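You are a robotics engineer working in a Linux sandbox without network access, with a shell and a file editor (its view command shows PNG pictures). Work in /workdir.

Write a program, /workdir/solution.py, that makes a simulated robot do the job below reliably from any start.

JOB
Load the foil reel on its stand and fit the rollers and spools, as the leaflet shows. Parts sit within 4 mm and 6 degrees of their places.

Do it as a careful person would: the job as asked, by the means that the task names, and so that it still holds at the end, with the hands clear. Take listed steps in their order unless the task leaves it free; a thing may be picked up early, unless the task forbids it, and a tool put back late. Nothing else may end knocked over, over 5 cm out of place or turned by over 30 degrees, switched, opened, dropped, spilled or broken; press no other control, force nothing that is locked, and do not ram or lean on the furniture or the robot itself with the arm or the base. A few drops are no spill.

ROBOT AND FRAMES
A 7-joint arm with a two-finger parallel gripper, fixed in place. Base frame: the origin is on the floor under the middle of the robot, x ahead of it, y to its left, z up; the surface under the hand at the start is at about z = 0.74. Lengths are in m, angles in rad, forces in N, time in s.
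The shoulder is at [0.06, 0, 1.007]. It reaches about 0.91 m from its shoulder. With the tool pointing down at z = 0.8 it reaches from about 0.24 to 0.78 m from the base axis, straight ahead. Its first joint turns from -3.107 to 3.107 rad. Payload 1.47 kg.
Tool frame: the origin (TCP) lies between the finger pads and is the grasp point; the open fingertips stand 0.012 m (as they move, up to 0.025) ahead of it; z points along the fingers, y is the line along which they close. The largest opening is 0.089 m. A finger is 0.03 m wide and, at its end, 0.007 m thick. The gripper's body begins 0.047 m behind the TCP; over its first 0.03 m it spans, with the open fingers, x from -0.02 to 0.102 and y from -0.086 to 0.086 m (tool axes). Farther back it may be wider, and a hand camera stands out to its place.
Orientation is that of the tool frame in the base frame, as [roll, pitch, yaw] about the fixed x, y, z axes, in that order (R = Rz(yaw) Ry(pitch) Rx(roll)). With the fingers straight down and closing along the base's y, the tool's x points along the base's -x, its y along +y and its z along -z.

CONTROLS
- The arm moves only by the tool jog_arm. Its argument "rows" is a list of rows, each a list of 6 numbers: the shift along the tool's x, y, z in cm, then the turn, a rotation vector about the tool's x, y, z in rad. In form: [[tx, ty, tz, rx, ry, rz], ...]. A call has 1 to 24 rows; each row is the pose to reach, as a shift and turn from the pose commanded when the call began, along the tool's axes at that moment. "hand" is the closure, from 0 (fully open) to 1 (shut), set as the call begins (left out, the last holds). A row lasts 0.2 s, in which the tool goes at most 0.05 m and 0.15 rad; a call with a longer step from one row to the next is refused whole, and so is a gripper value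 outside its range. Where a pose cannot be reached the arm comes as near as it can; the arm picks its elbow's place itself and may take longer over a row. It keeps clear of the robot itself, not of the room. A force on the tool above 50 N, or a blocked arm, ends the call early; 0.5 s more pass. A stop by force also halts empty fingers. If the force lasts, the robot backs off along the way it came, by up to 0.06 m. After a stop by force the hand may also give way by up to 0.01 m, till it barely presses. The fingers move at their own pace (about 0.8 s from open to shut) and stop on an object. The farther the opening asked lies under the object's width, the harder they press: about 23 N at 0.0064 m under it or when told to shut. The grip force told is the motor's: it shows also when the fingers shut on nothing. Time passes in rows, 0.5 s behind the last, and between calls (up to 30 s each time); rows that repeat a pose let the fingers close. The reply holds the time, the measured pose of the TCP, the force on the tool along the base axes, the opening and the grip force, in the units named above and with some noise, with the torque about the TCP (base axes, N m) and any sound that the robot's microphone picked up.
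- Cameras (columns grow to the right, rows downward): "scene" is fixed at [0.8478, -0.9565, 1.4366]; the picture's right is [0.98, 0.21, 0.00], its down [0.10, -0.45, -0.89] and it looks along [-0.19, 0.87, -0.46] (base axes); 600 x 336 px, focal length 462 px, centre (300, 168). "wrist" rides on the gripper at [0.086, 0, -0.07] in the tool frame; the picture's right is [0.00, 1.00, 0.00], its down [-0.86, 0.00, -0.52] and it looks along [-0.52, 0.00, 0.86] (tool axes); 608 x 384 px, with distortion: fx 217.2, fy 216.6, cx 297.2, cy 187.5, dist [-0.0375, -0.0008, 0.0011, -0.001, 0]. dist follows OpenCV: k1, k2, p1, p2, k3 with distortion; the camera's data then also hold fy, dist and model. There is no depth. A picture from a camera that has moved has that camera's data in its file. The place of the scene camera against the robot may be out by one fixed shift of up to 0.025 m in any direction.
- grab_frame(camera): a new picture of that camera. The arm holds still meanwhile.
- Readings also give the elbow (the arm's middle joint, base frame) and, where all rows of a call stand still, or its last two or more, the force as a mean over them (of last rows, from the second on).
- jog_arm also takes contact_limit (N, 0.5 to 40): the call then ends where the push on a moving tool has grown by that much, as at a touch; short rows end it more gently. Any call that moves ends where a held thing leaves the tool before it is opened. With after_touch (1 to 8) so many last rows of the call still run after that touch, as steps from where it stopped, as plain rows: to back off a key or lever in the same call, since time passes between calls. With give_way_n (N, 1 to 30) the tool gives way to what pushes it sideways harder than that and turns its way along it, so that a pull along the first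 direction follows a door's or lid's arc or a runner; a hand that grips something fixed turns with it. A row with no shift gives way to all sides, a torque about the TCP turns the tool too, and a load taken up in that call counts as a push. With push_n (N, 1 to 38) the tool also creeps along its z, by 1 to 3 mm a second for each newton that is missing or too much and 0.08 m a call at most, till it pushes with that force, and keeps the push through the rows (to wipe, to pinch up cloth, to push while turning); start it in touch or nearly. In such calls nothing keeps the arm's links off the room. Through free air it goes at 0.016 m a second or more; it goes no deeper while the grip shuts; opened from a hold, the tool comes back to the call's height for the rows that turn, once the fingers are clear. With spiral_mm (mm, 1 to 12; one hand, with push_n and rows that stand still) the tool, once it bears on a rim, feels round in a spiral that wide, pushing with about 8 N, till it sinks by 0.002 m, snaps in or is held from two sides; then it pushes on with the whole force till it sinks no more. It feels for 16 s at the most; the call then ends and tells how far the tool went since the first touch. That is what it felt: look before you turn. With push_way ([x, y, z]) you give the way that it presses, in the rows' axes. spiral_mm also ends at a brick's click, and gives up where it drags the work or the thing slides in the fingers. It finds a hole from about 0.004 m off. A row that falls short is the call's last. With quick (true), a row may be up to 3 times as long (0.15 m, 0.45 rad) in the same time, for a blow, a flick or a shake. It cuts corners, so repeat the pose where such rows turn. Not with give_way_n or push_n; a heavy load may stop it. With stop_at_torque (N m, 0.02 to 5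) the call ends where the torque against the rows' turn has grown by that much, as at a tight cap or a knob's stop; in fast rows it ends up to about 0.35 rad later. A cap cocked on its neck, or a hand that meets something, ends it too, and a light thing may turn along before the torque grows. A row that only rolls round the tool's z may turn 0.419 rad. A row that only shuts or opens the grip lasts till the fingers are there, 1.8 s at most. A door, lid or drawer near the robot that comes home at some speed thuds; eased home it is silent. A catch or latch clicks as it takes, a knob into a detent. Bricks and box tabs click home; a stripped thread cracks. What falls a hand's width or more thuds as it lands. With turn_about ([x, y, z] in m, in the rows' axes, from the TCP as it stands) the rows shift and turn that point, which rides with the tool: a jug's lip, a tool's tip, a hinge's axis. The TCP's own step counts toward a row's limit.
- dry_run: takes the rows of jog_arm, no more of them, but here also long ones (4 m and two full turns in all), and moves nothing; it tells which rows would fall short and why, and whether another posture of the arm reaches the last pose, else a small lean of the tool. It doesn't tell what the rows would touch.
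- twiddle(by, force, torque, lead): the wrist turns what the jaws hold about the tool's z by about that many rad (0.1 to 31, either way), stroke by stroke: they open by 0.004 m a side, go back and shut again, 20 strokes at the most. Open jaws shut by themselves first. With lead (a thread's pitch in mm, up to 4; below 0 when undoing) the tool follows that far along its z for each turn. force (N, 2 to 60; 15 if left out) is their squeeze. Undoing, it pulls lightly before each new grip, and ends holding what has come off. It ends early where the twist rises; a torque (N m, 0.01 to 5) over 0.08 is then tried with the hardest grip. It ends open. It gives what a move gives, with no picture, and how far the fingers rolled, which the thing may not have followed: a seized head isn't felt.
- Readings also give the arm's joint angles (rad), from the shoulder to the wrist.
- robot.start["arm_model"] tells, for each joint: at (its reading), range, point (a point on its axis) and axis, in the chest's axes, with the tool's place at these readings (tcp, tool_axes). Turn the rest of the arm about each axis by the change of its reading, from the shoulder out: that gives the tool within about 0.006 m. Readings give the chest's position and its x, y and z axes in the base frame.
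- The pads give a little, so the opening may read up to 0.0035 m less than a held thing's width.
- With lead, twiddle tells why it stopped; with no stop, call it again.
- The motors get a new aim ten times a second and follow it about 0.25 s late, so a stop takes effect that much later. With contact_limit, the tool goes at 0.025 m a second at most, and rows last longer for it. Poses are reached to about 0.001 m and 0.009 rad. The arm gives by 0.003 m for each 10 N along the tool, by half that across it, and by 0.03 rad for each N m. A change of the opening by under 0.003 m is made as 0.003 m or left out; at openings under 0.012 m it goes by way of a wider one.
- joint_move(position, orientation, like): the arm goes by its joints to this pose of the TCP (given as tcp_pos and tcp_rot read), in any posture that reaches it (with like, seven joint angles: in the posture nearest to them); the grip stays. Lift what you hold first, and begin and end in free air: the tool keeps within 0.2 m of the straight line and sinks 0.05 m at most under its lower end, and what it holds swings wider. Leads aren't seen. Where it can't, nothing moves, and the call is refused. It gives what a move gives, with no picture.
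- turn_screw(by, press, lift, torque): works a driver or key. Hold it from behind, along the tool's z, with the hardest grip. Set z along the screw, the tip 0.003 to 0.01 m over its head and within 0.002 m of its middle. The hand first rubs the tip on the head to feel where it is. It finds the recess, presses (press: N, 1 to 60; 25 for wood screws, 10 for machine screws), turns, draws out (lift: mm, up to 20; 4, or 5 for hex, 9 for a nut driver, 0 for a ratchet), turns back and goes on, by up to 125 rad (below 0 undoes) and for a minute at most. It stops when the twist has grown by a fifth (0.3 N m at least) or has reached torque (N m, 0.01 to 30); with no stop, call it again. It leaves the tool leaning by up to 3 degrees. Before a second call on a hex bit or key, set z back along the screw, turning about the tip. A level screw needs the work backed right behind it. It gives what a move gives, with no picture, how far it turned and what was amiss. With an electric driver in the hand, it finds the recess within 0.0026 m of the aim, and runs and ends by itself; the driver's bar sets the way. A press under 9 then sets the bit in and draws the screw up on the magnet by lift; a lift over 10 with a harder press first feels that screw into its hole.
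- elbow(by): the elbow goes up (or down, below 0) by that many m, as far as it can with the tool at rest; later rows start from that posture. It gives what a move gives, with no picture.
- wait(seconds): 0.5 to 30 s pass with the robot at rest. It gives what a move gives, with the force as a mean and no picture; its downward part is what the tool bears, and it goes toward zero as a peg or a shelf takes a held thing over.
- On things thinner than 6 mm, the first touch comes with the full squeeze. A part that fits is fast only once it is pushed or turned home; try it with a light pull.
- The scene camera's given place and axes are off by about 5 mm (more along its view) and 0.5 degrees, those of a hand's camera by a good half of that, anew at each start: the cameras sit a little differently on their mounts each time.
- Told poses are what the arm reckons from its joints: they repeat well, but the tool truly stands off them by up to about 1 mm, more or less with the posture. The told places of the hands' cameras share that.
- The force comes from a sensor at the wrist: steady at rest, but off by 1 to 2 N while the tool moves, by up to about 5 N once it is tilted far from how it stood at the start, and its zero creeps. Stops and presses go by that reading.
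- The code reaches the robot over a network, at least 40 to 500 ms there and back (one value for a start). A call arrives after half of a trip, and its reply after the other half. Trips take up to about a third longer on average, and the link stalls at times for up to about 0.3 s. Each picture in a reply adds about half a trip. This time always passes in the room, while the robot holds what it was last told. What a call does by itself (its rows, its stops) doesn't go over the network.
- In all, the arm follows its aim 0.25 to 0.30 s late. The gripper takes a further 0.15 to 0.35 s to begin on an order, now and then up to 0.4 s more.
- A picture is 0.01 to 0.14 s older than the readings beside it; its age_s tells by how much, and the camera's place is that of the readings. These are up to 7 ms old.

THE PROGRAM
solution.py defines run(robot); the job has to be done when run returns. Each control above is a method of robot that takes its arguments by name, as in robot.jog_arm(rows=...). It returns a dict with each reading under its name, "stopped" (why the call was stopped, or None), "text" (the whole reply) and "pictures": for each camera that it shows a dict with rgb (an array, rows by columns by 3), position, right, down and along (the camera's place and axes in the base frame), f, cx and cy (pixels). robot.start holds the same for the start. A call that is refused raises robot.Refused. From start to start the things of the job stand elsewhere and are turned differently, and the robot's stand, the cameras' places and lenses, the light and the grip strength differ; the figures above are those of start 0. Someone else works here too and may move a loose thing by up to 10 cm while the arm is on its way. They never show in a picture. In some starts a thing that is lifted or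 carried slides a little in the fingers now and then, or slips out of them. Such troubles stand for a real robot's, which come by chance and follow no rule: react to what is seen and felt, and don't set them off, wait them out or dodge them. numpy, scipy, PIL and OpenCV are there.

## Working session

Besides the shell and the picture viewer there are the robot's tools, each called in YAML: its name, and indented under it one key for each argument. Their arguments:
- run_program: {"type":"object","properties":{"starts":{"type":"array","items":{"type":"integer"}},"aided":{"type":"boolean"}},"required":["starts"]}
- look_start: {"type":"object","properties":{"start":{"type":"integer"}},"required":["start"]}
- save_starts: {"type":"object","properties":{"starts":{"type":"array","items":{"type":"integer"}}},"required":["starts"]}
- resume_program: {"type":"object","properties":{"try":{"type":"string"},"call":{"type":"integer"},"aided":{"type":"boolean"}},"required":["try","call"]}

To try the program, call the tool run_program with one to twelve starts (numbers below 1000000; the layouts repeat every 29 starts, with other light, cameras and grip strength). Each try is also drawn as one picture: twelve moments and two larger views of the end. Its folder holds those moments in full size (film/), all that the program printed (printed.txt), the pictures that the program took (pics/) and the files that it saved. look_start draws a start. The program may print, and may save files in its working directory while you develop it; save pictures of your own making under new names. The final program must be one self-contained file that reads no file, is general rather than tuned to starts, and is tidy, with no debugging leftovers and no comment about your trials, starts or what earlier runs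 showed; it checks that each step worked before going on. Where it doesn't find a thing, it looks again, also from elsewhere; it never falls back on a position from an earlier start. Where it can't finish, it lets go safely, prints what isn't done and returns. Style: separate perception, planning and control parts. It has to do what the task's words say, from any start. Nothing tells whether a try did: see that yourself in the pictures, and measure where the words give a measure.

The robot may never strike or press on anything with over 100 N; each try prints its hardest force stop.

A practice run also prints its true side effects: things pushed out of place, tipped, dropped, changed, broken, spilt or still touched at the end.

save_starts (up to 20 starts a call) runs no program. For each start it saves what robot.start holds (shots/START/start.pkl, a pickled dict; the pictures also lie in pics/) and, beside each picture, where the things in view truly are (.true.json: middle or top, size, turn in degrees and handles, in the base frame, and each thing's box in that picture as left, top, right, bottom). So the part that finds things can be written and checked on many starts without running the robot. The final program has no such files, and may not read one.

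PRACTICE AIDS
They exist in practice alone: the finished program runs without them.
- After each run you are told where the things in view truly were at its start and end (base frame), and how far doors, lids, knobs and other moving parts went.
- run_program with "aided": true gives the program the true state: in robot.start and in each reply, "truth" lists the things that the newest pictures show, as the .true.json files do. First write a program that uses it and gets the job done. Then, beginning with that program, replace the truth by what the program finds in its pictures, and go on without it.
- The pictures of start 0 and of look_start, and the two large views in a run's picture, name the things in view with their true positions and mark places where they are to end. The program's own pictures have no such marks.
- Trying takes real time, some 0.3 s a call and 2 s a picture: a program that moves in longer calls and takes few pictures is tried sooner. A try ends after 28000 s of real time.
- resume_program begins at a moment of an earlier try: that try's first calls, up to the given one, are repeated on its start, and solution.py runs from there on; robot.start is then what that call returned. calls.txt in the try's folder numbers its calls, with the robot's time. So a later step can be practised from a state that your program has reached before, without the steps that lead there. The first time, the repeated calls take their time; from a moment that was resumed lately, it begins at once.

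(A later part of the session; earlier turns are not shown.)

```bash
cd /workdir; cat src/e_control.py
```

```text
# =============================================================================
# Control
# =============================================================================

class Setback(Exception):
    """A step did not work; the part is tried again from a fresh look."""


class Arm:
    """The robot's controls, in mm and poses of the base frame."""

    MOST_ROWS = 24

    def __init__(self, robot):
        self.robot, self.reading = robot, robot.start

    @property
    def tool(self):
        return tool_pose(self.reading)

    @property
    def joints(self):
        return np.array(self.reading["joint angles"], float)

    @property
    def opening(self):
        return 1000 * self.reading["opening"]

    @property
    def force(self):
        return np.array(self.reading["ft_force"], float)

    def call(self, control, **arguments):
        """Uses one of the controls; tells whether the call ran to its end."""
        try:
            self.reading = control(**arguments)
        except self.robot.Refused as refusal:
            raise Setback(f"the robot refused a move ({refusal})") from refusal
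        return not self.reading["stopped"]

    def jog(self, poses, **options):
        """Goes through the poses, one to a row."""
        steps = [invert(self.tool) @ at for at in poses]
        rows = [[*map(float, step[:3, 3] / 10), *map(float, turn_vector(step))] for step in steps]
        return self.call(self.robot.jog_arm, rows=rows, **options)

    def glide(self, goal, stride, **options):
        """Goes straight to the goal, by stride mm a row; tells whether nothing stopped it."""
        while True:
            start = self.tool
            way = invert(start) @ goal
            count = int(max(np.linalg.norm(way[:3, 3]) / stride, np.linalg.norm(turn_vector(way)) / 0.04)) + 1
            if not self.jog([between(start, goal, (k + 1) / count) for k in range(min(count, self.MOST_ROWS))], **options):
                return False
            if count <= self.MOST_ROWS:
                return True
            if np.abs(self.tool - start).max() < min(stride, 0.3):
                return False

    def trace(self, poses):
        """Follows closely spaced poses at a gentle pace; tells whether nothing stopped it."""
        steps = [max(np.linalg.norm((b - a)[:3, 3]) / 20, angle_of(a, b) / 0.09) for a, b in zip(poses, poses[1:])]
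        progress = np.r_[0, np.cumsum(steps)]
        places = np.interp(np.linspace(0, progress[-1], int(progress[-1]) + 2)[1:], progress, np.arange(len(poses)))
        rows = [between(poses[int(k)], poses[min(int(k) + 1, len(poses) - 1)], k % 1) for k in places]
        return all(self.jog(rows[k:k + self.MOST_ROWS]) for k in range(0, len(rows), self.MOST_ROWS))

    def swing(self, goal, joints):
        """Goes by the joints to the goal, unless the robot declines; tells whether nothing stopped it."""
        orientation = Rotation.from_matrix(goal[:3, :3]).as_euler("xyz")
        with contextlib.suppress(Setback):
            return self.call(self.robot.joint_move, position=(goal[:3, 3] / 1000).tolist(),
                             orientation=orientation.tolist(), like=joints.tolist())
        return True

    def run_leg(self, poses, joints, gently):
        """Goes along the poses, briskly by the joints or gently in rows, and ends in the given posture."""
        if not gently and not self.swing(poses[-1], joints):
            return False
        if not is_close(self.tool, poses[-1], 4, 2) and not self.trace(poses):
            return False
        return np.abs(self.joints - joints).max() < 0.15 or self.swing(poses[-1], joints)  # rows let the elbow stray

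    def set_opening(self, opening):
        self.jog([self.tool], hand=float(np.clip(1 - opening / MAX_OPENING, 0, 1)))

    def pause(self):
        self.call(self.robot.wait, seconds=0.5)

    def view(self, opening=None):
        picture = self.robot.grab_frame(camera="wrist")["pictures"]["wrist"]
        return View(picture, self.tool, self.opening if opening is None else opening)


class Hand:
    """Moves about the board, looks, and takes and leaves parts; poses are in the board frame."""

    STIFFNESS = 6.7  # N for each mm that the arm gives sideways
    BRISK_LEG, GENTLE_LEG = (0.9, 0.9, 0.9, 1.2, 1.2, 1.2, 3.0), (0.6, 0.9, 0.9, 1.2, 0.6, 0.9, 1.0)  # turns of the joints

    def __init__(self, arm, scene, planner):
        self.arm, self.scene, self.planner = arm, scene, planner
        self.board = None                # the board's pose by the newest view
        self.part = self.grasp = None    # what the hand holds, and how

    # ----- moving

    @property
    def tool(self):
        return invert(self.board) @ self.arm.tool

    def cloud(self):
        cloud = hand_cloud(max(self.arm.opening, 19))
        return np.vstack([cloud, apply(self.grasp.hold, self.part.kind.cloud)]) if self.part else cloud

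    def mind_grip(self):
        """Notices a part that has left the fingers, and draws them clear of wherever it went."""
        if self.part and self.arm.opening < 0.6 * self.grasp.width:
            part = self.part
            self.let_go(min(self.grasp.width + 4, MAX_OPENING))
            part.lose(part.pose)
            raise Setback("it slipped out of the fingers")

    def glide(self, tool, stride, limit):
        """Goes straight to a pose unless the push on the tool grows by the limit; tells whether it got there."""
        free = self.arm.glide(self.board @ tool, stride, **({"contact_limit": limit} if limit else {}))
        if self.part and not free:
            self.arm.pause()
        self.mind_grip()
        return free

    def step(self, tool):
        """A move of a few mm, to ease a push or to correct the aim."""
        self.glide(tool, 1.5, None)

    def travel(self, goal):
        """Goes to the goal through free air, if it can high enough to pass over things whose place is in doubt."""
        start, room = Move(self.tool, self.arm.joints), self.planner.room()
        routes = (self.planner.route(start, goal, Load(self.cloud(), floor, self.grasp), room)
                  for floor in self.planner.floors(self.part))
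        route = next(filter(None, routes), None)
        if route is None:
            raise Setback("there is no free way there")
        out, corners, entry = route
        done = out is start or self.glide(out.tool, 5, 12)
        for postures in self.planner.legs(corners, self.GENTLE_LEG if self.part else self.BRISK_LEG):
            done = done and self.arm.run_leg(self.planner.kinematics.forward(postures)[0], postures[-1], bool(self.part))
        if done and not is_close(self.tool, entry.tool, 1.5, 1):
            done = is_close(self.tool, entry.tool, 25, 10) and self.glide(entry.tool, 3, 8)
        if not (done and (entry is goal or self.glide(goal.tool, 5, 8))):
            self.arm.pause()
            self.mind_grip()
            raise Setback("the arm was stopped on its way")

    def back_off(self, aside=(0, 0, 0)):
        """Draws the open fingers clear of what they are round."""
        goal = shift(aside) @ self.tool @ shift(0, 0, -self.planner.STAND_OFF)
        return any(self.glide(goal, 4, limit) for limit in (8, 12, 16))

    # ----- looking

    def look(self):
        self.mind_grip()
        held = [(self.part.kind, self.grasp.hold)] if self.part else []
        view = self.scene.register(self.arm.view(self.arm.opening + (1 if self.part else 0)), held)
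        self.board = view.board
        return view

    def views_of(self, *sights, look=None, enough=np.inf):
        """Views from those of the sights (target, azimuth, dip, distance) that the arm can get to."""
        views = []
        for sight in sights:
            move = len(views) < enough and self.planner.lookout(*sight, self.arm.joints, self.cloud())
            if move:
                with contextlib.suppress(Setback):
                    self.travel(move)
                    views.append((look or self.look)())
        return views

    # ----- taking and leaving a part

    def close_in(self, part, move, views):
        """Comes up to the part, looks at it closely and goes on to the move; gives the pose aimed at."""
        def short_of(distance):
            return part.pose @ invert(expected) @ move.tool @ shift(0, 0, -distance)

        expected, stand_off = part.pose, self.planner.STAND_OFF
        self.arm.set_opening(move.gape)
        try:
            self.travel(self.planner.near(move, shift(-stand_off * move.tool[:3, 2])))
        except Setback:
            self.planner.shun(move)
            raise
        part.pose = self.scene.close_check(part, self.look(), views)
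        if part.pose is None:
            part.lose(expected)
            raise Setback("it is not where it was")
        if np.abs(apply(part.pose, part.kind.cloud) - apply(expected, part.kind.cloud)).max() > 4:
            raise Setback("it has moved")
        self.glide(short_of(stand_off - 4), 3, 6)
        if not (self.glide(short_of(12), 3, 6) and self.glide(short_of(0), 1.5, 5)):
            if np.linalg.norm((self.tool - short_of(0))[:3, 3]) > 2:
                self.back_off()
                self.planner.shun(move)
                raise Setback("the fingers touched something")
            self.step(self.tool @ shift(0, 0, -0.7))
        return short_of(0)

    def pick(self, part, grasp, take, views):
        aimed = self.close_in(part, take, views)
        self.arm.set_opening(0)
        self.arm.pause()
        if abs(self.arm.opening - grasp.width + 0.7) > 3.5:
            self.arm.set_opening(take.gape)
            self.back_off()
            self.planner.shun(take)
            raise Setback("the fingers did not close on it")
        miss = invert(self.tool) @ aimed  # the pads centre the part and square it, but leave the rest of the miss
        hold = shift(miss[:3, 3] * [1, 0, 1]) @ turn(turn_vector(miss) * Y) @ grasp.hold
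        self.part, self.grasp = part, Grasp(hold, grasp.width, top=grasp.top)
        part.pose = None

    def lift(self, carry):
        gripped = self.tool
        for corner in carry:
            any(self.glide(corner @ gripped, 3, limit) for limit in (15, 20))

    def let_go(self, gape, aside=(0, 0, 0)):
        self.part.pose = self.tool @ self.grasp.hold
        self.part = self.grasp = None
        self.arm.set_opening(gape)
        self.back_off(aside)

    def aim(self, leave, goals, corner):
        """Brings the held part to a corner of its path to a goal, by how it shows in the hand; gives the move onto the goal."""
        part, grasp = self.part, self.grasp
        for _ in range(4):
            start = self.planner.near(leave, corner)
            if self.planner.is_straight_run(self.tool, self.arm.joints, start, self.cloud()):
                self.glide(start.tool, 5, 8)
            else:
                self.travel(start)
            before = apply(grasp.hold, part.kind.cloud)
            hold = self.scene.fit_held(part, grasp.hold, self.look())
            if hold is None:
                raise Setback("it does not show in the hand as it should")
            grasp.hold = hold
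            leave = self.planner.leaving(part, grasp, goals, leave.carry, leave)
            if leave is None:
                raise Setback("it lies badly in the hand")
            if np.abs(apply(hold, part.kind.cloud) - before).max() < 2.5 and angle_of(self.tool, corner @ leave.tool) < 0.3:
                return leave
        raise Setback("it does not keep still in the hand")

    def put_down(self, leave, goal):
        """Lowers the held part at the goal until it bears on the board, and lets it go."""
        above = self.planner.UP[0]
        self.travel(self.planner.near(leave, above))
        with contextlib.suppress(Setback):
            leave = self.aim(leave, [goal], above)
        if self.part:
            if self.glide(above @ leave.tool, 3, 6) and self.glide(shift(3 * Z) @ leave.tool, 2, 5):
                self.glide(shift(-9 * Z) @ leave.tool, 0.5, 2.5)
            part = self.part
            self.let_go(leave.gape)
            part.pose = at_rest(part.kind, part.pose)

    def empty(self):
        """Sets down what the hand still holds."""
        part = self.part
        for places in self.planner.resting_places(part, self.tool[:3, 3]) if part else ():
            goals = [goal for place in places for goal in self.planner.both_ways(place, part.kind.reversible)]
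            leave = self.planner.leaving(part, self.grasp, goals, self.planner.UP)
            if leave is not None:
                with contextlib.suppress(Setback):
                    self.put_down(leave, leave.tool @ self.grasp.hold)
            if self.part is None:
                return
        if self.part:
            with contextlib.suppress(Setback):
                self.travel(self.planner.over_free_spot(part, self.tool, self.arm.joints))
            with contextlib.suppress(Setback):
                self.glide(shift(-300 * Z) @ self.tool, 2, 4)
                self.let_go(min(self.grasp.width + 10, MAX_OPENING))

    # ----- seating a part

    def insert(self, home):
        """Runs the held part along its way until the tool is at home; tells whether the part may be let go."""
        def place():
            offset = self.tool[:3, 3] - home[:3, 3]
            return -offset @ way, offset - (offset @ way) * way

        part = self.part
        way, pressed = part.way, part.threaded and not part.short
        beyond = 4 if pressed else 0 if part.short else 1
        self.arm.pause()
        tare, (left, _) = self.arm.force, place()
        centre, hunt, rim, shove, stalls = np.zeros(3), None, np.inf, 12, 0
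        for _ in range(28):
            entering = left > part.run - 36
            slow = entering or left < 12
            to = max(left - (14 if part.threaded else 7), -beyond) if slow else max(left - 45, 8)
            limit = shove if part.threaded and not entering else 6
            free = self.glide(shift(centre - to * way) @ home, 0.6 if slow else 2.5, limit)
            push, (left, beside) = (self.arm.force - tare) @ self.board[:3, :3], place()
            note("insert", left=left, free=free, push=push, beside=beside)
            resistance, blocked = -push @ way, not free or -push @ way > limit
            stalls += blocked and part.threaded and left < 15
            if (left < 2.2 and (blocked or to == -beyond)) or (left < 0.4 and not pressed) or stalls > 3:
                self.step(shift(-max(resistance, 0) / self.STIFFNESS * way) @ self.tool)
                return True
            sideways = push + resistance * way
            if np.linalg.norm(sideways) > (4 if blocked else 1.5):
                centre = beside + sideways / self.STIFFNESS
            elif blocked:
                if left < rim - 3:
                    hunt, rim = HoleHunt(centre, way, (home @ self.planner.kinematics.camera)[:3, 2]), left
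                centre = hunt.after_miss(beside)
            if blocked:
                shove = min(shove + 3, 18)
                self.step(shift(-1.5 * way) @ self.tool)
                self.step(shift(centre - (left + 4) * way) @ home)
                left, _ = place()
        any(self.glide(shift(centre - part.run * way) @ home, 2.5, limit) for limit in (15, 20, 25))
        return False

    def seat(self, leave, engaged):
        """Takes the held part to its seat, by way of its lead-in unless it is on the last run already, and lets it go."""
        part = self.part
        goals = self.planner.both_ways(part.goal, part.kind.reversible)
        inner, outer = part.lead_in[0], part.lead_in[1:]
        home = False
        if engaged:
            goal = part.home_from(self.tool @ self.grasp.hold) @ self.tool
            self.glide(shift(((self.tool - goal)[:3, 3] @ part.way) * part.way) @ goal, 1, 10)
            home = self.insert(goal)
        for corner in () if engaged else outer:
            leave = self.aim(leave, goals, corner)
            self.glide(inner @ leave.tool, 5, 8)
        try:
            for _ in range(3):
                if not home:
                    leave = self.aim(leave, goals, inner)
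                    self.step(inner @ leave.tool)
                    home = self.insert(leave.tool)
            if not home:
                raise Setback("it would not go in")
        except Setback:
            if self.part:
                self.planner.shun(leave)
                for corner in outer:
                    self.glide(corner @ leave.tool, 5, 15)
            raise
        self.let_go(leave.gape, -2 * part.way * part.threaded)
```

```bash
cd /workdir; cat src/f_job.py; cat dev.py; cat ed.py; cat show.py
```

```text
# =============================================================================
# The job
# =============================================================================

class Job:
    """Finds the stand and the parts, fits them in their order and checks the result."""

    TRIES = 10
    STAND_MIDDLE = np.array([-20.0, 10.0, 30.0])

    def __init__(self, robot):
        self.robot, self.scene = robot, Scene()
        self.planner = Planner(Kinematics(robot.start), self.scene)
        self.hand = Hand(Arm(robot), self.scene, self.planner)

    # ----- finding things

    def stand_views(self):
        """Views that may show the stand: the one at the start, then from above where the scene camera suggests."""
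        yield View(self.robot.start["pictures"]["wrist"], tool_pose(self.robot.start))
        for azimuth, dip in ((90, 80), (180, 60), (0, 60)):
            for _, board in guess_boards(View(self.robot.grab_frame(camera="scene")["pictures"]["scene"]))[:2]:
                self.scene.board = self.hand.board = board
                yield from self.hand.views_of((self.STAND_MIDDLE, azimuth, dip, 350), look=self.hand.arm.view)

    def survey(self):
        """Finds the board and the camera's mount, then the parts."""
        scene, hand = self.scene, self.hand
        for part in scene.parts:
            part.pose = part.cradle
        for view in self.stand_views():
            if scene.find_board(view):
                hand.board = scene.board
                sights = [(self.STAND_MIDDLE, azimuth, dip, 220) for azimuth, dip in ((180, 42), (270, 82), (90, 50), (0, 45))]
                views = [view] + hand.views_of(*sights, look=hand.arm.view)
                if len(views) > 3 and scene.calibrate(views):
                    break
        else:
            hand.board = None
            raise Setback("the stand was not found")
        hand.board = scene.board
        views += hand.views_of(((290, 10, 0), 30, 70, 270), ((330, 10, 0), 200, 65, 270))
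        for part in scene.parts:
            if part.cradle is not None:
                part.pose = scene.check(part, part.cradle, views, spreads_of(2, 2))
                part.lost_at = part.cradle[:3, 3] * [1, 1, 0]
        scene.seek_missing(views[::-1])
        for part in scene.parts:
            if part.pose is None:
                with contextlib.suppress(Setback):
                    self.find(part)

    def find(self, part):
        """Looks for a part round where it went missing, then all over the work, from more and more sides."""
        spots = [(x, 0, 0) for x in (330, -330, 0)]
        if part.lost_at is not None:
            spots = [part.lost_at] + sorted(spots, key=lambda spot: np.linalg.norm(spot - part.lost_at))
        for sides in (((30, 70), (200, 65)), ((100, 50), (290, 65))):
            for spot in spots:
                self.scene.update(self.hand.views_of(*[(spot, azimuth, dip, 280) for azimuth, dip in sides]))
                if part.pose is not None:
                    return
        raise Setback("it was not found")

    def locate(self, part):
        """Makes sure, from some way off, where the part and its neighbours lie now; gives the views taken."""
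        for _ in range(3):
            if part.pose is None:
                self.find(part)
            views = self.hand.views_of(*self.planner.sights(part), enough=1 if part.cradled else 2)
            self.scene.update(views, but=part)
            if not any(self.scene.in_sight(part, part.pose, view) > 0.4 for view in views):
                return []
            expected = part.pose
            part.pose = self.scene.measure(part, views)
            if part.pose is not None:
                return views
            part.lose(expected)
            self.scene.seek_missing(views)
        raise Setback("it is not where it seemed to be")

    def confirm(self, part):
        """Sees where a part has come to rest after it was let go at its seat."""
        expected, views = part.pose, [self.hand.look()]
        part.pose = self.scene.check(part, expected, views, spreads_of(2, 2))
        for azimuth, dip in ((150, 55), (60, 55)):
            if not part.seated:
                part.pose = expected
                views += self.hand.views_of((expected[:3, 3], azimuth, dip, 140 + part.kind.body.reach))
                part.pose = self.scene.check(part, expected, views[-1:], spreads_of(3, 3))
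        if part.pose is None:
            part.lose(expected)
            self.scene.seek_missing(views)

    def inspect(self):
        """Measures every part on the stand anew, and leaves the hand well above it."""
        views = self.hand.views_of(*[(self.STAND_MIDDLE + (0, 0, 25), azimuth, dip, 240)
                                     for azimuth, dip in ((150, 50), (40, 50), (90, 75))])
        for part in self.scene.parts:
            if any(self.scene.in_sight(part, part.seat, view) > 0.3 for view in views):
                part.pose = self.scene.check(part, part.pose, views, spreads_of(3, 3))
                if part.pose is None:
                    part.lose(part.seat)

    # ----- fitting the parts

    def attempt(self, part):
        """Takes the part to its seat or, where no grasp allows that, to a place from which one does."""
        views = self.locate(part)
        if part.seated:
            return
        engaged, straight = part.engaged, self.planner.plan(part)
        plan = straight or self.planner.relocation(part)
        if plan is None:
            part.lose(part.pose)
            raise Setback("no grasp reaches it")
        grasp, take, leave = plan
        self.hand.pick(part, grasp, take, views)
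        if not (straight and engaged):
            self.hand.lift(take.carry)
        if straight:
            self.hand.seat(leave, engaged)
            self.confirm(part)
        else:
            self.hand.put_down(leave, leave.tool @ grasp.hold)

    def fit(self, part):
        for _ in range(self.TRIES):
            if part.seated:
                return
            try:
                self.attempt(part)
            except Setback as trouble:
                print(f"{part.kind.name}: {trouble}.")
                self.hand.empty()
        if not part.seated:
            raise Setback(f"the {part.kind.name} could not be fitted")

    def run(self):
        try:
            self.survey()
            for _ in range(3):
                for part in self.scene.parts:
                    self.fit(part)
                self.inspect()
                if all(part.seated for part in self.scene.parts):
                    break
        except Setback as trouble:
            print(f"Stopped: {trouble}.")
            if self.hand.board is not None:
                self.hand.views_of((self.STAND_MIDDLE, 90, 75, 300), look=self.hand.arm.pause)
        missing = [part.kind.name for part in self.scene.parts if not part.seated]
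        print("Not done: " + ", ".join(missing) + "." if missing else "All parts are in their places.")


def run(robot):
    Job(robot).run()


# ---- development hooks (not part of the final program)
import pickle as _pk, time as _tm
np.set_printoptions(precision=2, suppress=True, linewidth=200)
_N = [0]
import builtins as _bi
def print(*a, flush=False, **k):
    with open("log.txt", "a") as f: _bi.print(*a, file=f, **k)
    if a and isinstance(a[0], str) and a[0][:1] not in " -=": _bi.print(*a, **k)
def _six(T): return np.r_[T[:3, 3], np.degrees(turn_vector(T))]
def note(what, **kw):
    print("   ", what, *(f"{k}={_six(v) if getattr(v,'shape',0)==(4,4) else np.round(v,2) if isinstance(v,(float,np.ndarray)) else v}" for k, v in kw.items()), flush=True)
def _wrap(cls, name, after):
    old = getattr(cls, name)
    def new(self, *a, **k):
        t = _tm.process_time(); r = old(self, *a, **k); after(self, r, _tm.process_time() - t, *a, **k); return r
    setattr(cls, name, new)
def _view(self, opening=None):
    picture = self.robot.grab_frame(camera="wrist")["pictures"]["wrist"]
    _N[0] += 1; op = self.opening if opening is None else opening
    _pk.dump((picture, self.tool, op), open(f"v{_N[0]:03d}.pkl", "wb")); print(f"  view {_N[0]} t={self.reading['time']:.0f}")
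    return View(picture, self.tool, op)
Arm.view = _view
def _stop(self, r, t, *a, **k):
    if self.reading["stopped"]: print("    STOP", self.reading["stopped"][:70], self.reading["ft_force"])
_wrap(Arm, "jog", _stop)
def _sw(self, r, t, goal, joints):
    _stop(self, r, t)
    if np.abs(self.joints - joints).max() > 0.1 or np.abs(self.tool - goal).max() > 2.5: print("    swing", joints, self.joints, _six(invert(goal) @ self.tool))
_wrap(Arm, "swing", _sw)
_wrap(Arm, "trace", lambda s, r, t, poses: print("    trace", r, len(poses), s.joints, _six(invert(poses[-1]) @ s.tool), "zmax", poses[:, 2, 3].max().round() - 752))
_wrap(Arm, "set_opening", lambda s, r, t, o: print(f"    opening {o:.1f} -> {s.opening:.1f} F={s.reading['grasp_force']}"))
_wrap(Scene, "calibrate", lambda s, r, t, v: (note("calibrate", agree=r, mount=s.mount, board=s.board, white=s.white), _pk.dump((s.board, s.mount, s.white), open("cal.pkl", "wb"))))
_wrap(Scene, "register", lambda s, r, t, *a: note("register", d=invert(r.tool) @ invert(s.board) @ r.told_tool))
def _p(T): return None if T is None else np.r_[T[:3, 3], T[:3, 2]]
_wrap(Scene, "check", lambda s, r, t, part, g, *a: note("check " + part.kind.name, at=_p(r), d=None if r is None else r[:3, 3] - g[:3, 3], agree=_A[0]))
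_wrap(Scene, "search", lambda s, r, t, part, *a: note("search " + part.kind.name, at=_p(r), t=t))
_wrap(Scene, "settle", lambda s, r, t, part, at, v: len(v) > 1 and _M[0] and note("settle", at=_p(r[0]), merit=r[1]))
_M = [False]; _ms = Scene.measure
def _measure(s, *a):
    _M[0] = True; r = _ms(s, *a); _M[0] = False; return r
Scene.measure = _measure
_wrap(Scene, "fit_held", lambda s, r, t, part, hold, v: note("held", d=None if r is None else np.r_[r[:3, 3] - hold[:3, 3], np.degrees(np.cross(hold[:3, 2], r[:3, 2]))], agree=_A[0], t=t))
_A = [0.0]; _fp = fit_part
def fit_part(*a, **k):
    r = _fp(*a, **k); _A[0] = r[1]; return r
def _plan(s, r, t, part, *a):
    if a: return
    print(f"== {part.kind.name} {t:.1f}s", "NONE" if r is None else f"G{r[0].cost:.1f} {_p(r[0].hold)} take z{r[1].tool[:3,2]} x{r[1].tool[:3,0]} c{r[1].cost:.1f} leave z{r[2].tool[:3,2]} x{r[2].tool[:3,0]} c{r[2].cost:.1f}", flush=True)
_wrap(Planner, "plan", _plan); _wrap(Planner, "relocation", _plan)
_wrap(Hand, "pick", lambda s, r, t, *a: note("gripped", opening=s.arm.opening, force=np.array(s.arm.reading["ft_force"]), q=s.arm.joints))
_wrap(Planner, "route", lambda s, r, t, a, b, load, room: (r is None or t > 2) and note("route", found=r is not None, floor=load.floor, t=t))
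_wrap(Job, "confirm", lambda s, r, t, p: note("confirm", errors=None if p.pose is None else np.array(p.errors(p.pose)), seated=p.seated))
_wrap(Job, "inspect", lambda s, r, t: [note("final " + p.kind.name, errors=None if p.pose is None else np.array(p.errors(p.pose))) for p in s.scene.parts])

class _Count:
    def __init__(self, robot, n=0): self._r, self.n, self.start, self.Refused = robot, n, robot.start, robot.Refused
    def __getattr__(self, name):
        f = getattr(self._r, name)
        def call(**k):
            self.n += 1
            try: return f(**k)
            except self.Refused as e: print("    REFUSED", name, str(e)[:200], np.round(k.get("like", 0), 2)); raise
        return call
def _dump(job):
    s = job.scene
    _pk.dump(dict(board=s.board, mount=s.mount, white=s.white, now=job.hand.board, kin=job.planner.kinematics.__dict__, n=job.robot.n, views=_N[0],
                  parts=[{k: v for k, v in p.__dict__.items() if k != "kind"} for p in s.parts]), open(f"state{job.robot.n:03d}.pkl", "wb"))
def _restore(robot, path):
    d = _pk.load(open(path, "rb")); old = Kinematics.__init__
    Kinematics.__init__ = lambda self, start: self.__dict__.update(d["kin"])
    job = Job(_Count(robot, d["n"])); Kinematics.__init__ = old; s = job.scene
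    s.board, s.mount, s.white, job.hand.board, _N[0] = d["board"], d["mount"], d["white"], d["now"], d["views"]
    for p, q in zip(s.parts, d["parts"]): p.__dict__.update({k: q[k] for k in q if k in ("pose", "lost_at")})
    _pk.dump((s.board, s.mount, s.white), open("cal.pkl", "wb"))
    job.survey = lambda: None
    return job
_fit = Job.attempt
_T = {}
class _Abort(Exception): pass
def _fit2(self, part):
    _T.setdefault(id(part), self.hand.arm.reading['time'])
    if self.hand.arm.reading['time'] - _T[id(part)] > 450: raise _Abort
    print(f"-- call {self.robot.n} t={self.hand.arm.reading['time']:.0f}: {part.kind.name}", flush=True); _dump(self); return _fit(self, part)
Job.attempt = _fit2
def _job(robot):
    if robot.start["time"] > 1: return _restore(robot, open("/workdir/resume.txt").read().strip())
    return Job(_Count(robot))
def run(robot):
    try: _job(robot).run()
    except _Abort: print("DEV ABORT")
def sub(path, old, new, n=1):
    s=open(path).read(); assert s.count(old)>=1, (path, old); assert n!=1 or s.count(old)==1, (path, old, s.count(old)); open(path,'w').write(s.replace(old,new))
def between_(path, a, b, new):
    s=open(path).read(); assert s.count(a)==1,(path,a,s.count(a)); i=s.index(a); j=len(s) if b is None else s.index(b,i+1); open(path,'w').write(s[:i]+new+s[j:])
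A,B,C,D,E_,F=[f'src/{x}.py' for x in ('a_geometry','b_models','c_perception','d_planning','e_control','f_job')]
# show.py run out scale cols view[:x0,y0,x1,y1]...  draws the model over saved views
from tscene import *
def loadv(run,n,sc):
    pic,tool,op=pickle.load(open(f'{run}/v{n:03d}.pkl','rb')); v=View(pic,tool,op); v.rgb=pic['rgb']; return v
def scene_of(run):
    sc=Scene(); sc.board,sc.mount,sc.white=pickle.load(open(f'{run}/cal.pkl','rb'))
    for p in sc.parts: p.pose=p.cradle
    return sc
def draw(v,solids,hiders,box_=(0,0,608,384),sc=1,margin=1.5):
    x0,y0,x1,y1=box_
    im=cv2.resize((255*(v.rgb[y0:y1,x0:x1,::-1]/255.)**.8).astype(np.uint8),None,fx=sc,fy=sc,interpolation=cv2.INTER_CUBIC)
    if solids:
        P,T=v.outline(solids,hiders,margin)
        for u in v.project(P): cv2.circle(im,(int((u[0]-x0+.5)*sc),int((u[1]-y0+.5)*sc)),0 if sc<3 else 1,(0,255,0),-1)
    return im
def sheet(ims,cols,out='v/a.png'):
    h=max(i.shape[0] for i in ims); w=max(i.shape[1] for i in ims)
    ims=[np.pad(i,((0,h-i.shape[0]),(0,w-i.shape[1]),(0,0))) for i in ims]
    while len(ims)%cols: ims.append(np.zeros_like(ims[0]))
    cv2.imwrite(out,np.vstack([np.hstack(ims[k:k+cols]) for k in range(0,len(ims),cols)]))
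def state(path):
    d=pickle.load(open(path,'rb')); sc=Scene(); sc.board,sc.mount,sc.white=d['board'],d['mount'],d['white']
    for p,q in zip(sc.parts,d['parts']): p.pose,p.lost_at=q['pose'],q['lost_at']
    K=Kinematics.__new__(Kinematics); K.__dict__.update(d['kin']); return sc,Planner(K,sc)
def note(*a,**k): pass
def _p(T): return None if T is None else np.r_[T[:3, 3], T[:3, 2]]
np.set_printoptions(precision=2,suppress=True,linewidth=200)
if __name__=='__main__':
    run=sys.argv[1]; sc=scene_of(run); ims=[]
    for n in sys.argv[3:]:
        v=loadv(run,int(n),sc); sc.register(v); ims.append(draw(v,STAND+HOLDERS+[p.solid() for p in sc.parts if p.pose is not None],sc.solids()))
    sheet(ims,int(sys.argv[2]))
```

```bash
cd /workdir; sed -n 1,290p src/c_perception.py
```

```text
# =============================================================================
# Perception
# =============================================================================

GAMMA = 1.7
BOARD_TINT = np.array([0.07, -0.25, 4.85])

# Tints are (log red/green, log blue/green, log green) less those of the board: (usual value, spread).
TINTS = {"board": ((0, 0, 0), (0.08, 0.08, 0.6)), "stand": ((-0.44, 0.29, -0.5), (0.13, 0.13, 0.9)),
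         CORK: ((0.33, -0.42, -0.5), (0.08, 0.16, 0.7)), CONE: ((0.95, 0.0, -0.8), (0.25, 0.3, 1.2)),
         REEL: ((0.24, -0.62, -0.75), (0.045, 0.08, 0.6)), COLLAR: ((0.2, -1.15, -0.5), (0.15, 0.35, 1.0)),
         PIN: ((0.14, -1.1, -0.1), (0.12, 0.35, 0.5)), ROLLER: ((-0.09, 0.2, -1.1), (0.13, 0.12, 0.45)),
         SPOOL: ((-0.04, 0.12, 0.2), (0.07, 0.05, 0.35))}
SHEEN = {REEL: np.array([0.1, -0.27, 0])}  # how far the tint of a glossy face deepens or pales with the angle of view


def misfit(tints, name):
    """How far the tints lie from the named one, as a sum of squares in units of its spreads."""
    usual, spread = TINTS[name]
    off = (tints - usual) / spread
    if name in SHEEN:
        sheen = SHEEN[name] / spread
        off = off - np.clip(off @ sheen / (sheen @ sheen), -1, 1)[..., None] * sheen
    return np.sum(off ** 2, -1)


class View:
    """A picture with its camera; for the wrist camera also the hand that shows in it."""

    def __init__(self, picture, tool=None, opening=MAX_OPENING):
        rgb = picture["rgb"].astype(np.float32)
        self.light = cv2.GaussianBlur((rgb / 255) ** GAMMA, (0, 0), 0.6)
        self.tint = np.log(cv2.GaussianBlur(rgb, (0, 0), 0.8) + 2) @ np.float32([[1, 0, 0], [-1, -1, 1], [0, 1, 0]])
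        self.size = np.array(rgb.shape[1::-1])
        left, _, right = np.linalg.svd(np.column_stack([picture["right"], picture["down"], picture["along"]]))
        self.told = pose(left @ right, 1000 * np.array(picture["position"]))
        self.focal = np.array([picture["f"], picture.get("fy", picture["f"])])
        self.centre = np.array([picture["cx"], picture["cy"]]) - 0.5
        self.lens = np.array(picture.get("dist", np.zeros(5)), float)
        self.told_tool = tool
        self.hand = [] if tool is None else finger_solids(opening) + [HOUSING]
        self.camera, self.tool, self.board = self.told, tool, np.eye(4)

    def place(self, board, mount):
        """Takes the board to stand at this pose, and the camera to sit off its told place by mount."""
        self.board = board
        self.camera = invert(board) @ self.told @ mount
        self.tool = None if self.told_tool is None else invert(board) @ self.told_tool

    @property
    def eye(self):
        return self.camera[:3, 3]

    def project(self, points):
        local = (points - self.eye) @ self.camera[:3, :3]
        x, y = (local[..., k] / np.maximum(local[..., 2], 0.5) for k in (0, 1))
        k1, k2, p1, p2, k3 = self.lens
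        r2 = np.minimum(x * x + y * y, 6)
        gain = 1 + r2 * (k1 + r2 * (k2 + r2 * k3))
        xy = np.clip(x * y, -3, 3)
        bent = np.stack([x * gain + 2 * p1 * xy + p2 * (r2 + 2 * np.minimum(x * x, 6)),
                         y * gain + 2 * p2 * xy + p1 * (r2 + 2 * np.minimum(y * y, 6))], -1)
        return np.clip(bent * self.focal + self.centre, -3000, 3000)

    def inside(self, pixels, margin=4):
        return np.all((pixels > margin) & (pixels < self.size - 1 - margin), -1)

    def ground(self, pixels, height):
        """Where the pixels' rays meet the level plane at that height."""
        flat = cv2.undistortPoints(((np.reshape(pixels, (-1, 1, 2)) - self.centre) / self.focal), np.eye(3), self.lens)
        rays = np.column_stack([flat[:, 0], np.ones(len(flat))]) @ self.camera[:3, :3].T
        return self.eye + rays * (height - self.eye[2]) / np.minimum(rays[:, 2:], -1e-3)

    def shows(self, points, hiders, hand_margin=1.5):
        """Which of the points lie in the picture with neither a hider nor the hand in front."""
        clear = self.inside(self.project(points))
        if not clear.any():
            return clear
        middle = points[clear].mean(0)
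        span, way = np.linalg.norm(points[clear] - middle, axis=1).max(), middle - self.eye
        for solid in hiders:
            nearest = self.eye + way * np.clip((solid.middle - self.eye) @ way / (way @ way), 0, 1)
            if np.linalg.norm(solid.middle - nearest) < solid.reach + span:
                clear[clear] = ~solid.hides(self.eye, points[clear])
        for solid in self.hand:
            back = invert(self.tool)
            clear[clear] = ~solid.hides(apply(back, self.eye), apply(back, points[clear]), -hand_margin)
        return clear

    def outline(self, solids, hiders, hand_margin=1.5):
        """Points and tangents on the visible edges of the solids, a few pixels apart."""
        pieces = [solid.edges(self.eye, max(np.linalg.norm(solid.middle - self.eye) / 90, solid.reach / 40))
                  for solid in solids]
        points, tangents = (np.vstack(column) for column in zip(*pieces))
        clear = np.abs(np.sum(tangents * unit(points - self.eye), 1)) < 0.97
        clear[clear] = self.shows(points[clear], hiders, hand_margin)
        return points[clear], tangents[clear]

    def scan(self, points, tangents, reach):
        """For each edge point: how far its image moves across the edge per mm of shift,
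        and how steeply the picture changes at every half pixel across the edge, out to the reach."""
        pixels = self.project(points)
        slopes = np.stack([self.project(points + 0.01 * axis) - pixels for axis in np.eye(3)], -1) / 0.01
        along = unit(np.einsum("nij,nj->ni", slopes, tangents))
        across = along[:, ::-1] * [1, -1]
        lines = (pixels[:, None] + np.arange(-reach - 1, reach + 1.01, 0.5)[:, None] * across[:, None]).astype(np.float32)
        profile = sum(cv2.remap(self.light, lines + side * along[:, None].astype(np.float32), None, cv2.INTER_CUBIC,
                                borderMode=cv2.BORDER_REPLICATE) for side in (-1, 0, 1)) / 3
        level = np.maximum(profile.mean(1, keepdims=True), 1e-3)
        rise = np.linalg.norm((profile[:, 2:] - profile[:, :-2]) * 255 / GAMMA * level ** (1 / GAMMA - 1), axis=2)
        return np.einsum("ni,nij->nj", across, slopes), rise

    def match(self, points, tangents, reach):
        """For each edge point: its slopes, by how many pixels the picture's edge lies off it, and how distinct that is."""
        if not len(points):
            return np.zeros((0, 3)), np.zeros(0), np.zeros(0)
        slopes, rise = self.scan(points, tangents, reach)
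        steps = np.arange(-reach, reach + 0.01, 0.5)
        peaks = (rise[:, 1:-1] > rise[:, :-2]) & (rise[:, 1:-1] >= rise[:, 2:])
        appeal = peaks * np.minimum(rise[:, 1:-1], 25) * np.exp(-(steps / reach) ** 2)
        row, best = np.arange(len(points)), appeal.argmax(1)
        before, top, after = (rise[row, best + k] for k in range(3))
        offsets = steps[best] + np.clip(0.25 * (before - after) / np.minimum(before - 2 * top + after, -1e-6), -1, 1)
        return slopes, offsets, np.clip((top - 2) / 8, 0, 1) * (appeal.max(1) > 0) * self.inside(self.project(points), 2)

    def best_shift(self, points, tangents, shifts, reach):
        """Of the shifts, the one that puts most of the edge points on edges in the picture."""
        if not len(points):
            return np.zeros(3)
        slopes, rise = self.scan(points, tangents, reach)
        ridge = np.clip(rise - ndimage.uniform_filter1d(rise, 13, axis=1), 0, 6)
        cells = np.clip(np.round(2 * (shifts @ slopes.T + reach) + 1), 0, rise.shape[1] - 1).astype(int)
        return shifts[ridge[np.arange(len(points)), cells].sum(1).argmax()]

    def agreement(self, points, tangents, slack=0.7):
        """The share of the edge points that the picture bears out."""
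        _, offsets, distinct = self.match(points, tangents, max(2, round(2 * slack)))
        return float(np.sum(distinct * np.exp(-0.5 * (offsets / slack) ** 2)) / (len(points) + 3))

    def cover(self, solids, at=None, margin=0, window=np.s_[0:, 0:], whole=False):
        """The pixels of the window that the solids cover; whole takes in the hollows of their outlines too."""
        mask = np.zeros(self.tint[window].shape[:2], np.uint8)
        for solid in solids:
            for hull in [np.vstack(solid.hulls)] if whole else solid.hulls:
                hull = hull if at is None else apply(at, hull)
                if np.all((hull - self.eye) @ self.camera[:3, 2] > 1):
                    corners = np.round(8 * (self.project(hull) - [window[1].start, window[0].start]))
                    cv2.fillConvexPoly(mask, cv2.convexHull(corners.astype(np.int32)), 1, shift=3)
        return cv2.dilate(mask, np.ones((2 * margin + 1,) * 2, np.uint8)) > 0

    def likeness(self, name, white=BOARD_TINT):
        """How much each pixel has the named tint, from 0 to 1."""
        return np.exp(-0.5 * misfit(self.tint - white, name)).astype(np.float32)


def twist_rows(points, slopes, pivot):
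    """How the edges' images move when the points shift and turn along the pivot frame's axes."""
    return np.hstack([slopes @ pivot[:3, :3], np.cross(points - pivot[:3, 3], slopes) @ pivot[:3, :3]])


def robust_step(rows, offsets, weights, spreads, so_far, reach):
    """The step that best explains the offsets, with outliers played down and the total held to its spreads."""
    step, firmness = np.zeros(len(spreads)), 1 / np.square(spreads)
    for _ in range(5):
        trust = weights / (1 + ((offsets - rows @ step) / max(0.45, reach / 4)) ** 2) ** 2
        step = np.linalg.solve(rows.T @ (trust[:, None] * rows) + np.diag(firmness),
                               rows.T @ (trust * offsets) - firmness * so_far)
    return step


def spreads_of(shifts, degrees):
    return np.maximum(np.r_[np.broadcast_to(shifts, 3), rad(np.broadcast_to(degrees, 3))], 1e-6)


def fit_part(views, shape, guess, pivot, spreads, hiders, reaches=(5, 3, 2, 1.5), hand_margin=1.5):
    """The pose near the guess at which the edges of shape(pose) fit the views, and how well they then agree."""
    def outlines(at):
        solid = shape(at)
        return [view.outline([solid], hiders + [solid], hand_margin) for view in views]

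    moved, at = np.zeros(6), guess
    for reach in reaches:
        seen = outlines(at)
        matches = [view.match(*edges, reach) for view, edges in zip(views, seen)]
        slopes, offsets, distinct = (np.concatenate(column) for column in zip(*matches))
        rows = twist_rows(np.vstack([points for points, _ in seen]), slopes, pivot @ shift(moved[:3]))
        moved += robust_step(rows, offsets, distinct, spreads, moved, reach)
        at = pivot @ nudge(moved) @ invert(pivot) @ guess
    seen = outlines(at)
    counts = [len(points) + 1e-3 for points, _ in seen]
    return at, float(np.average([view.agreement(*edges) for view, edges in zip(views, seen)], weights=counts))


def wide_reaches(kind):
    """How many pixels off to seek edges, round by round, from a rough guess."""
    return (12, 9, 6, 4, 3, 2, 1.5) if kind.body.reach > 50 else (6, 4, 3, 2, 1.5)


def level_pivot(at):
    """A frame in the middle of a resting part with z up and x along the part."""
    return frame(at[:3, 3], Z, at[:3, 2])


def support_height(kind, at):
    """The height of the flat top under the lowest points of a part."""
    points = apply(at, kind.cloud)
    foot = points[points[:, 2] < points[:, 2].min() + 0.7].mean(0) * [1, 1, 0]
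    return PLATE_Z if STAND[0].distance(foot + Z) < 0 else 0.0 if BOARD.distance(foot - Z) < 0 else TABLE_Z


def at_rest(kind, at):
    """The nearest pose in which a part would lie still on the flat top under it."""
    axis = at[:3, 2] * (-1 if kind.reversible and at[2, 2] < 0 else 1)
    tilt, height = min(kind.rests, key=lambda rest: abs(rad(rest[0]) - angle_between(axis, Z)))
    rest = shift(*at[:2, 3], height) @ turn(np.arctan2(axis[1], axis[0]) * Z) @ turn(rad(tilt) * Y)
    return shift(support_height(kind, rest) * Z) @ rest


def board_template():
    """Points that tell the board's pose by their tints: (tint, points, weight)."""
    def grid(xs, ys, z):
        return np.array([(x, y, z) for x in xs for y in ys], float)

    rim = [grid((-150, 112), range(-100, 130, 30), 0), grid(range(-120, 90, 30), (-128, 150), 0)]
    cones = [apply(part.cradle, grid((-20, 0, 20), (-20, 0, 20), 0)) for part in job_parts() if part.kind is CONE]
    edges = [grid(range(-420, 440, 60), (-y, y), z) for y, z in ((160, 0), (195, TABLE_Z))]
    return [("stand", np.vstack([grid(range(-120, 90, 25), range(-100, 130, 25), PLATE_Z),
                                 grid([-122], (60, 80, 100), 70), grid([-122], (65, 95), 105)]), 2.0),
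            ("stand", np.vstack(rim), -1.0), (CONE, np.vstack(cones), 0.7),
            (ROLLER, grid(range(-370, -280, 20), (-54, -119), 11), 0.3),
            ("board", edges[0], 0.7), ("board", edges[1], -0.7)]


def guess_boards(view):
    """Likely poses of the board in the base frame, from the tints in one view: (score, pose), best first."""
    view.place(np.eye(4), np.eye(4))
    template = board_template()
    free = ~view.cover(view.hand, view.tool, 2)
    maps = {name: cv2.GaussianBlur(np.sqrt(view.likeness(name)) * free, (0, 0), 1.5) for name, _, _ in template}

    def best_of(places, middle, shifts, turns):
        poses = np.array([shift(middle + (dx, dy, 0)) @ turn(rad(yaw) * Z) @ places
                          for dx in shifts for dy in shifts for yaw in turns])
        scores = 0
        for name, points, weight in template:
            pixels = view.project(points @ poses[:, :3, :3].transpose(0, 2, 1) + poses[:, None, :3, 3])
            u, v = np.moveaxis(np.clip(np.round(pixels), 0, view.size - 1).astype(int), -1, 0)
            scores = scores + weight * np.mean((maps[name][v, u] - 0.3) * view.inside(pixels, 0) * free[v, u], 1)
        return scores.max(), poses[scores.argmax()]

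    count, _, stats, centres = cv2.connectedComponentsWithStats((maps["stand"] > 0.55).astype(np.uint8))
    guesses = []
    for blob in sorted(range(1, count), key=lambda k: -stats[k, cv2.CC_STAT_AREA])[:3]:
        middle = view.ground(centres[blob], BOARD_LEVEL + 30)[0] - 30 * Z
        score, board = best_of(np.eye(4), middle, range(-75, 76, 25), range(0, 360, 8))
        for size in (8, 3):
            score, board = best_of(pose(board[:3, :3]), board[:3, 3], size * np.arange(-3, 4), size / 5 * np.arange(-3, 4))
        guesses.append((score, board))
    return sorted(guesses, key=lambda guess: -guess[0])


class Scene:
    """What is known of the board, the camera's mount and the parts, and how views add to it."""

    SURE, PLAIN = 0.42, 0.7  # the agreement from which a fit is believed, and from which no other is sought

    def __init__(self):
        self.board, self.mount = np.eye(4), np.eye(4)
        self.white = BOARD_TINT
        self.parts = job_parts()
        self.refuted = []  # spots where a close look did not show what was expected

    def solids(self, without=None):
        known = [part.solid() for part in self.parts if part.pose is not None and part is not without]
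        return STAND + HOLDERS + CRADLES + known

    def align(self, views, board_spreads, mount_spreads, stages, held=(), astray=0):
        """Fits the stand's edges in the views: by the board's pose, the mount and an error of each view.

        Each stage gives the reach of the search for edges in pixels, and the spread of a view's error in mm;
        astray is how many mm the stand may at first show off its place.
        """
        moved = np.zeros((len(views) + 2, 6))
        board, mount = self.board, self.mount

        def outline(k):
            self.board, self.mount = board @ nudge(moved[0]), mount @ nudge(moved[1])
            camera = views[k].told @ self.mount
```

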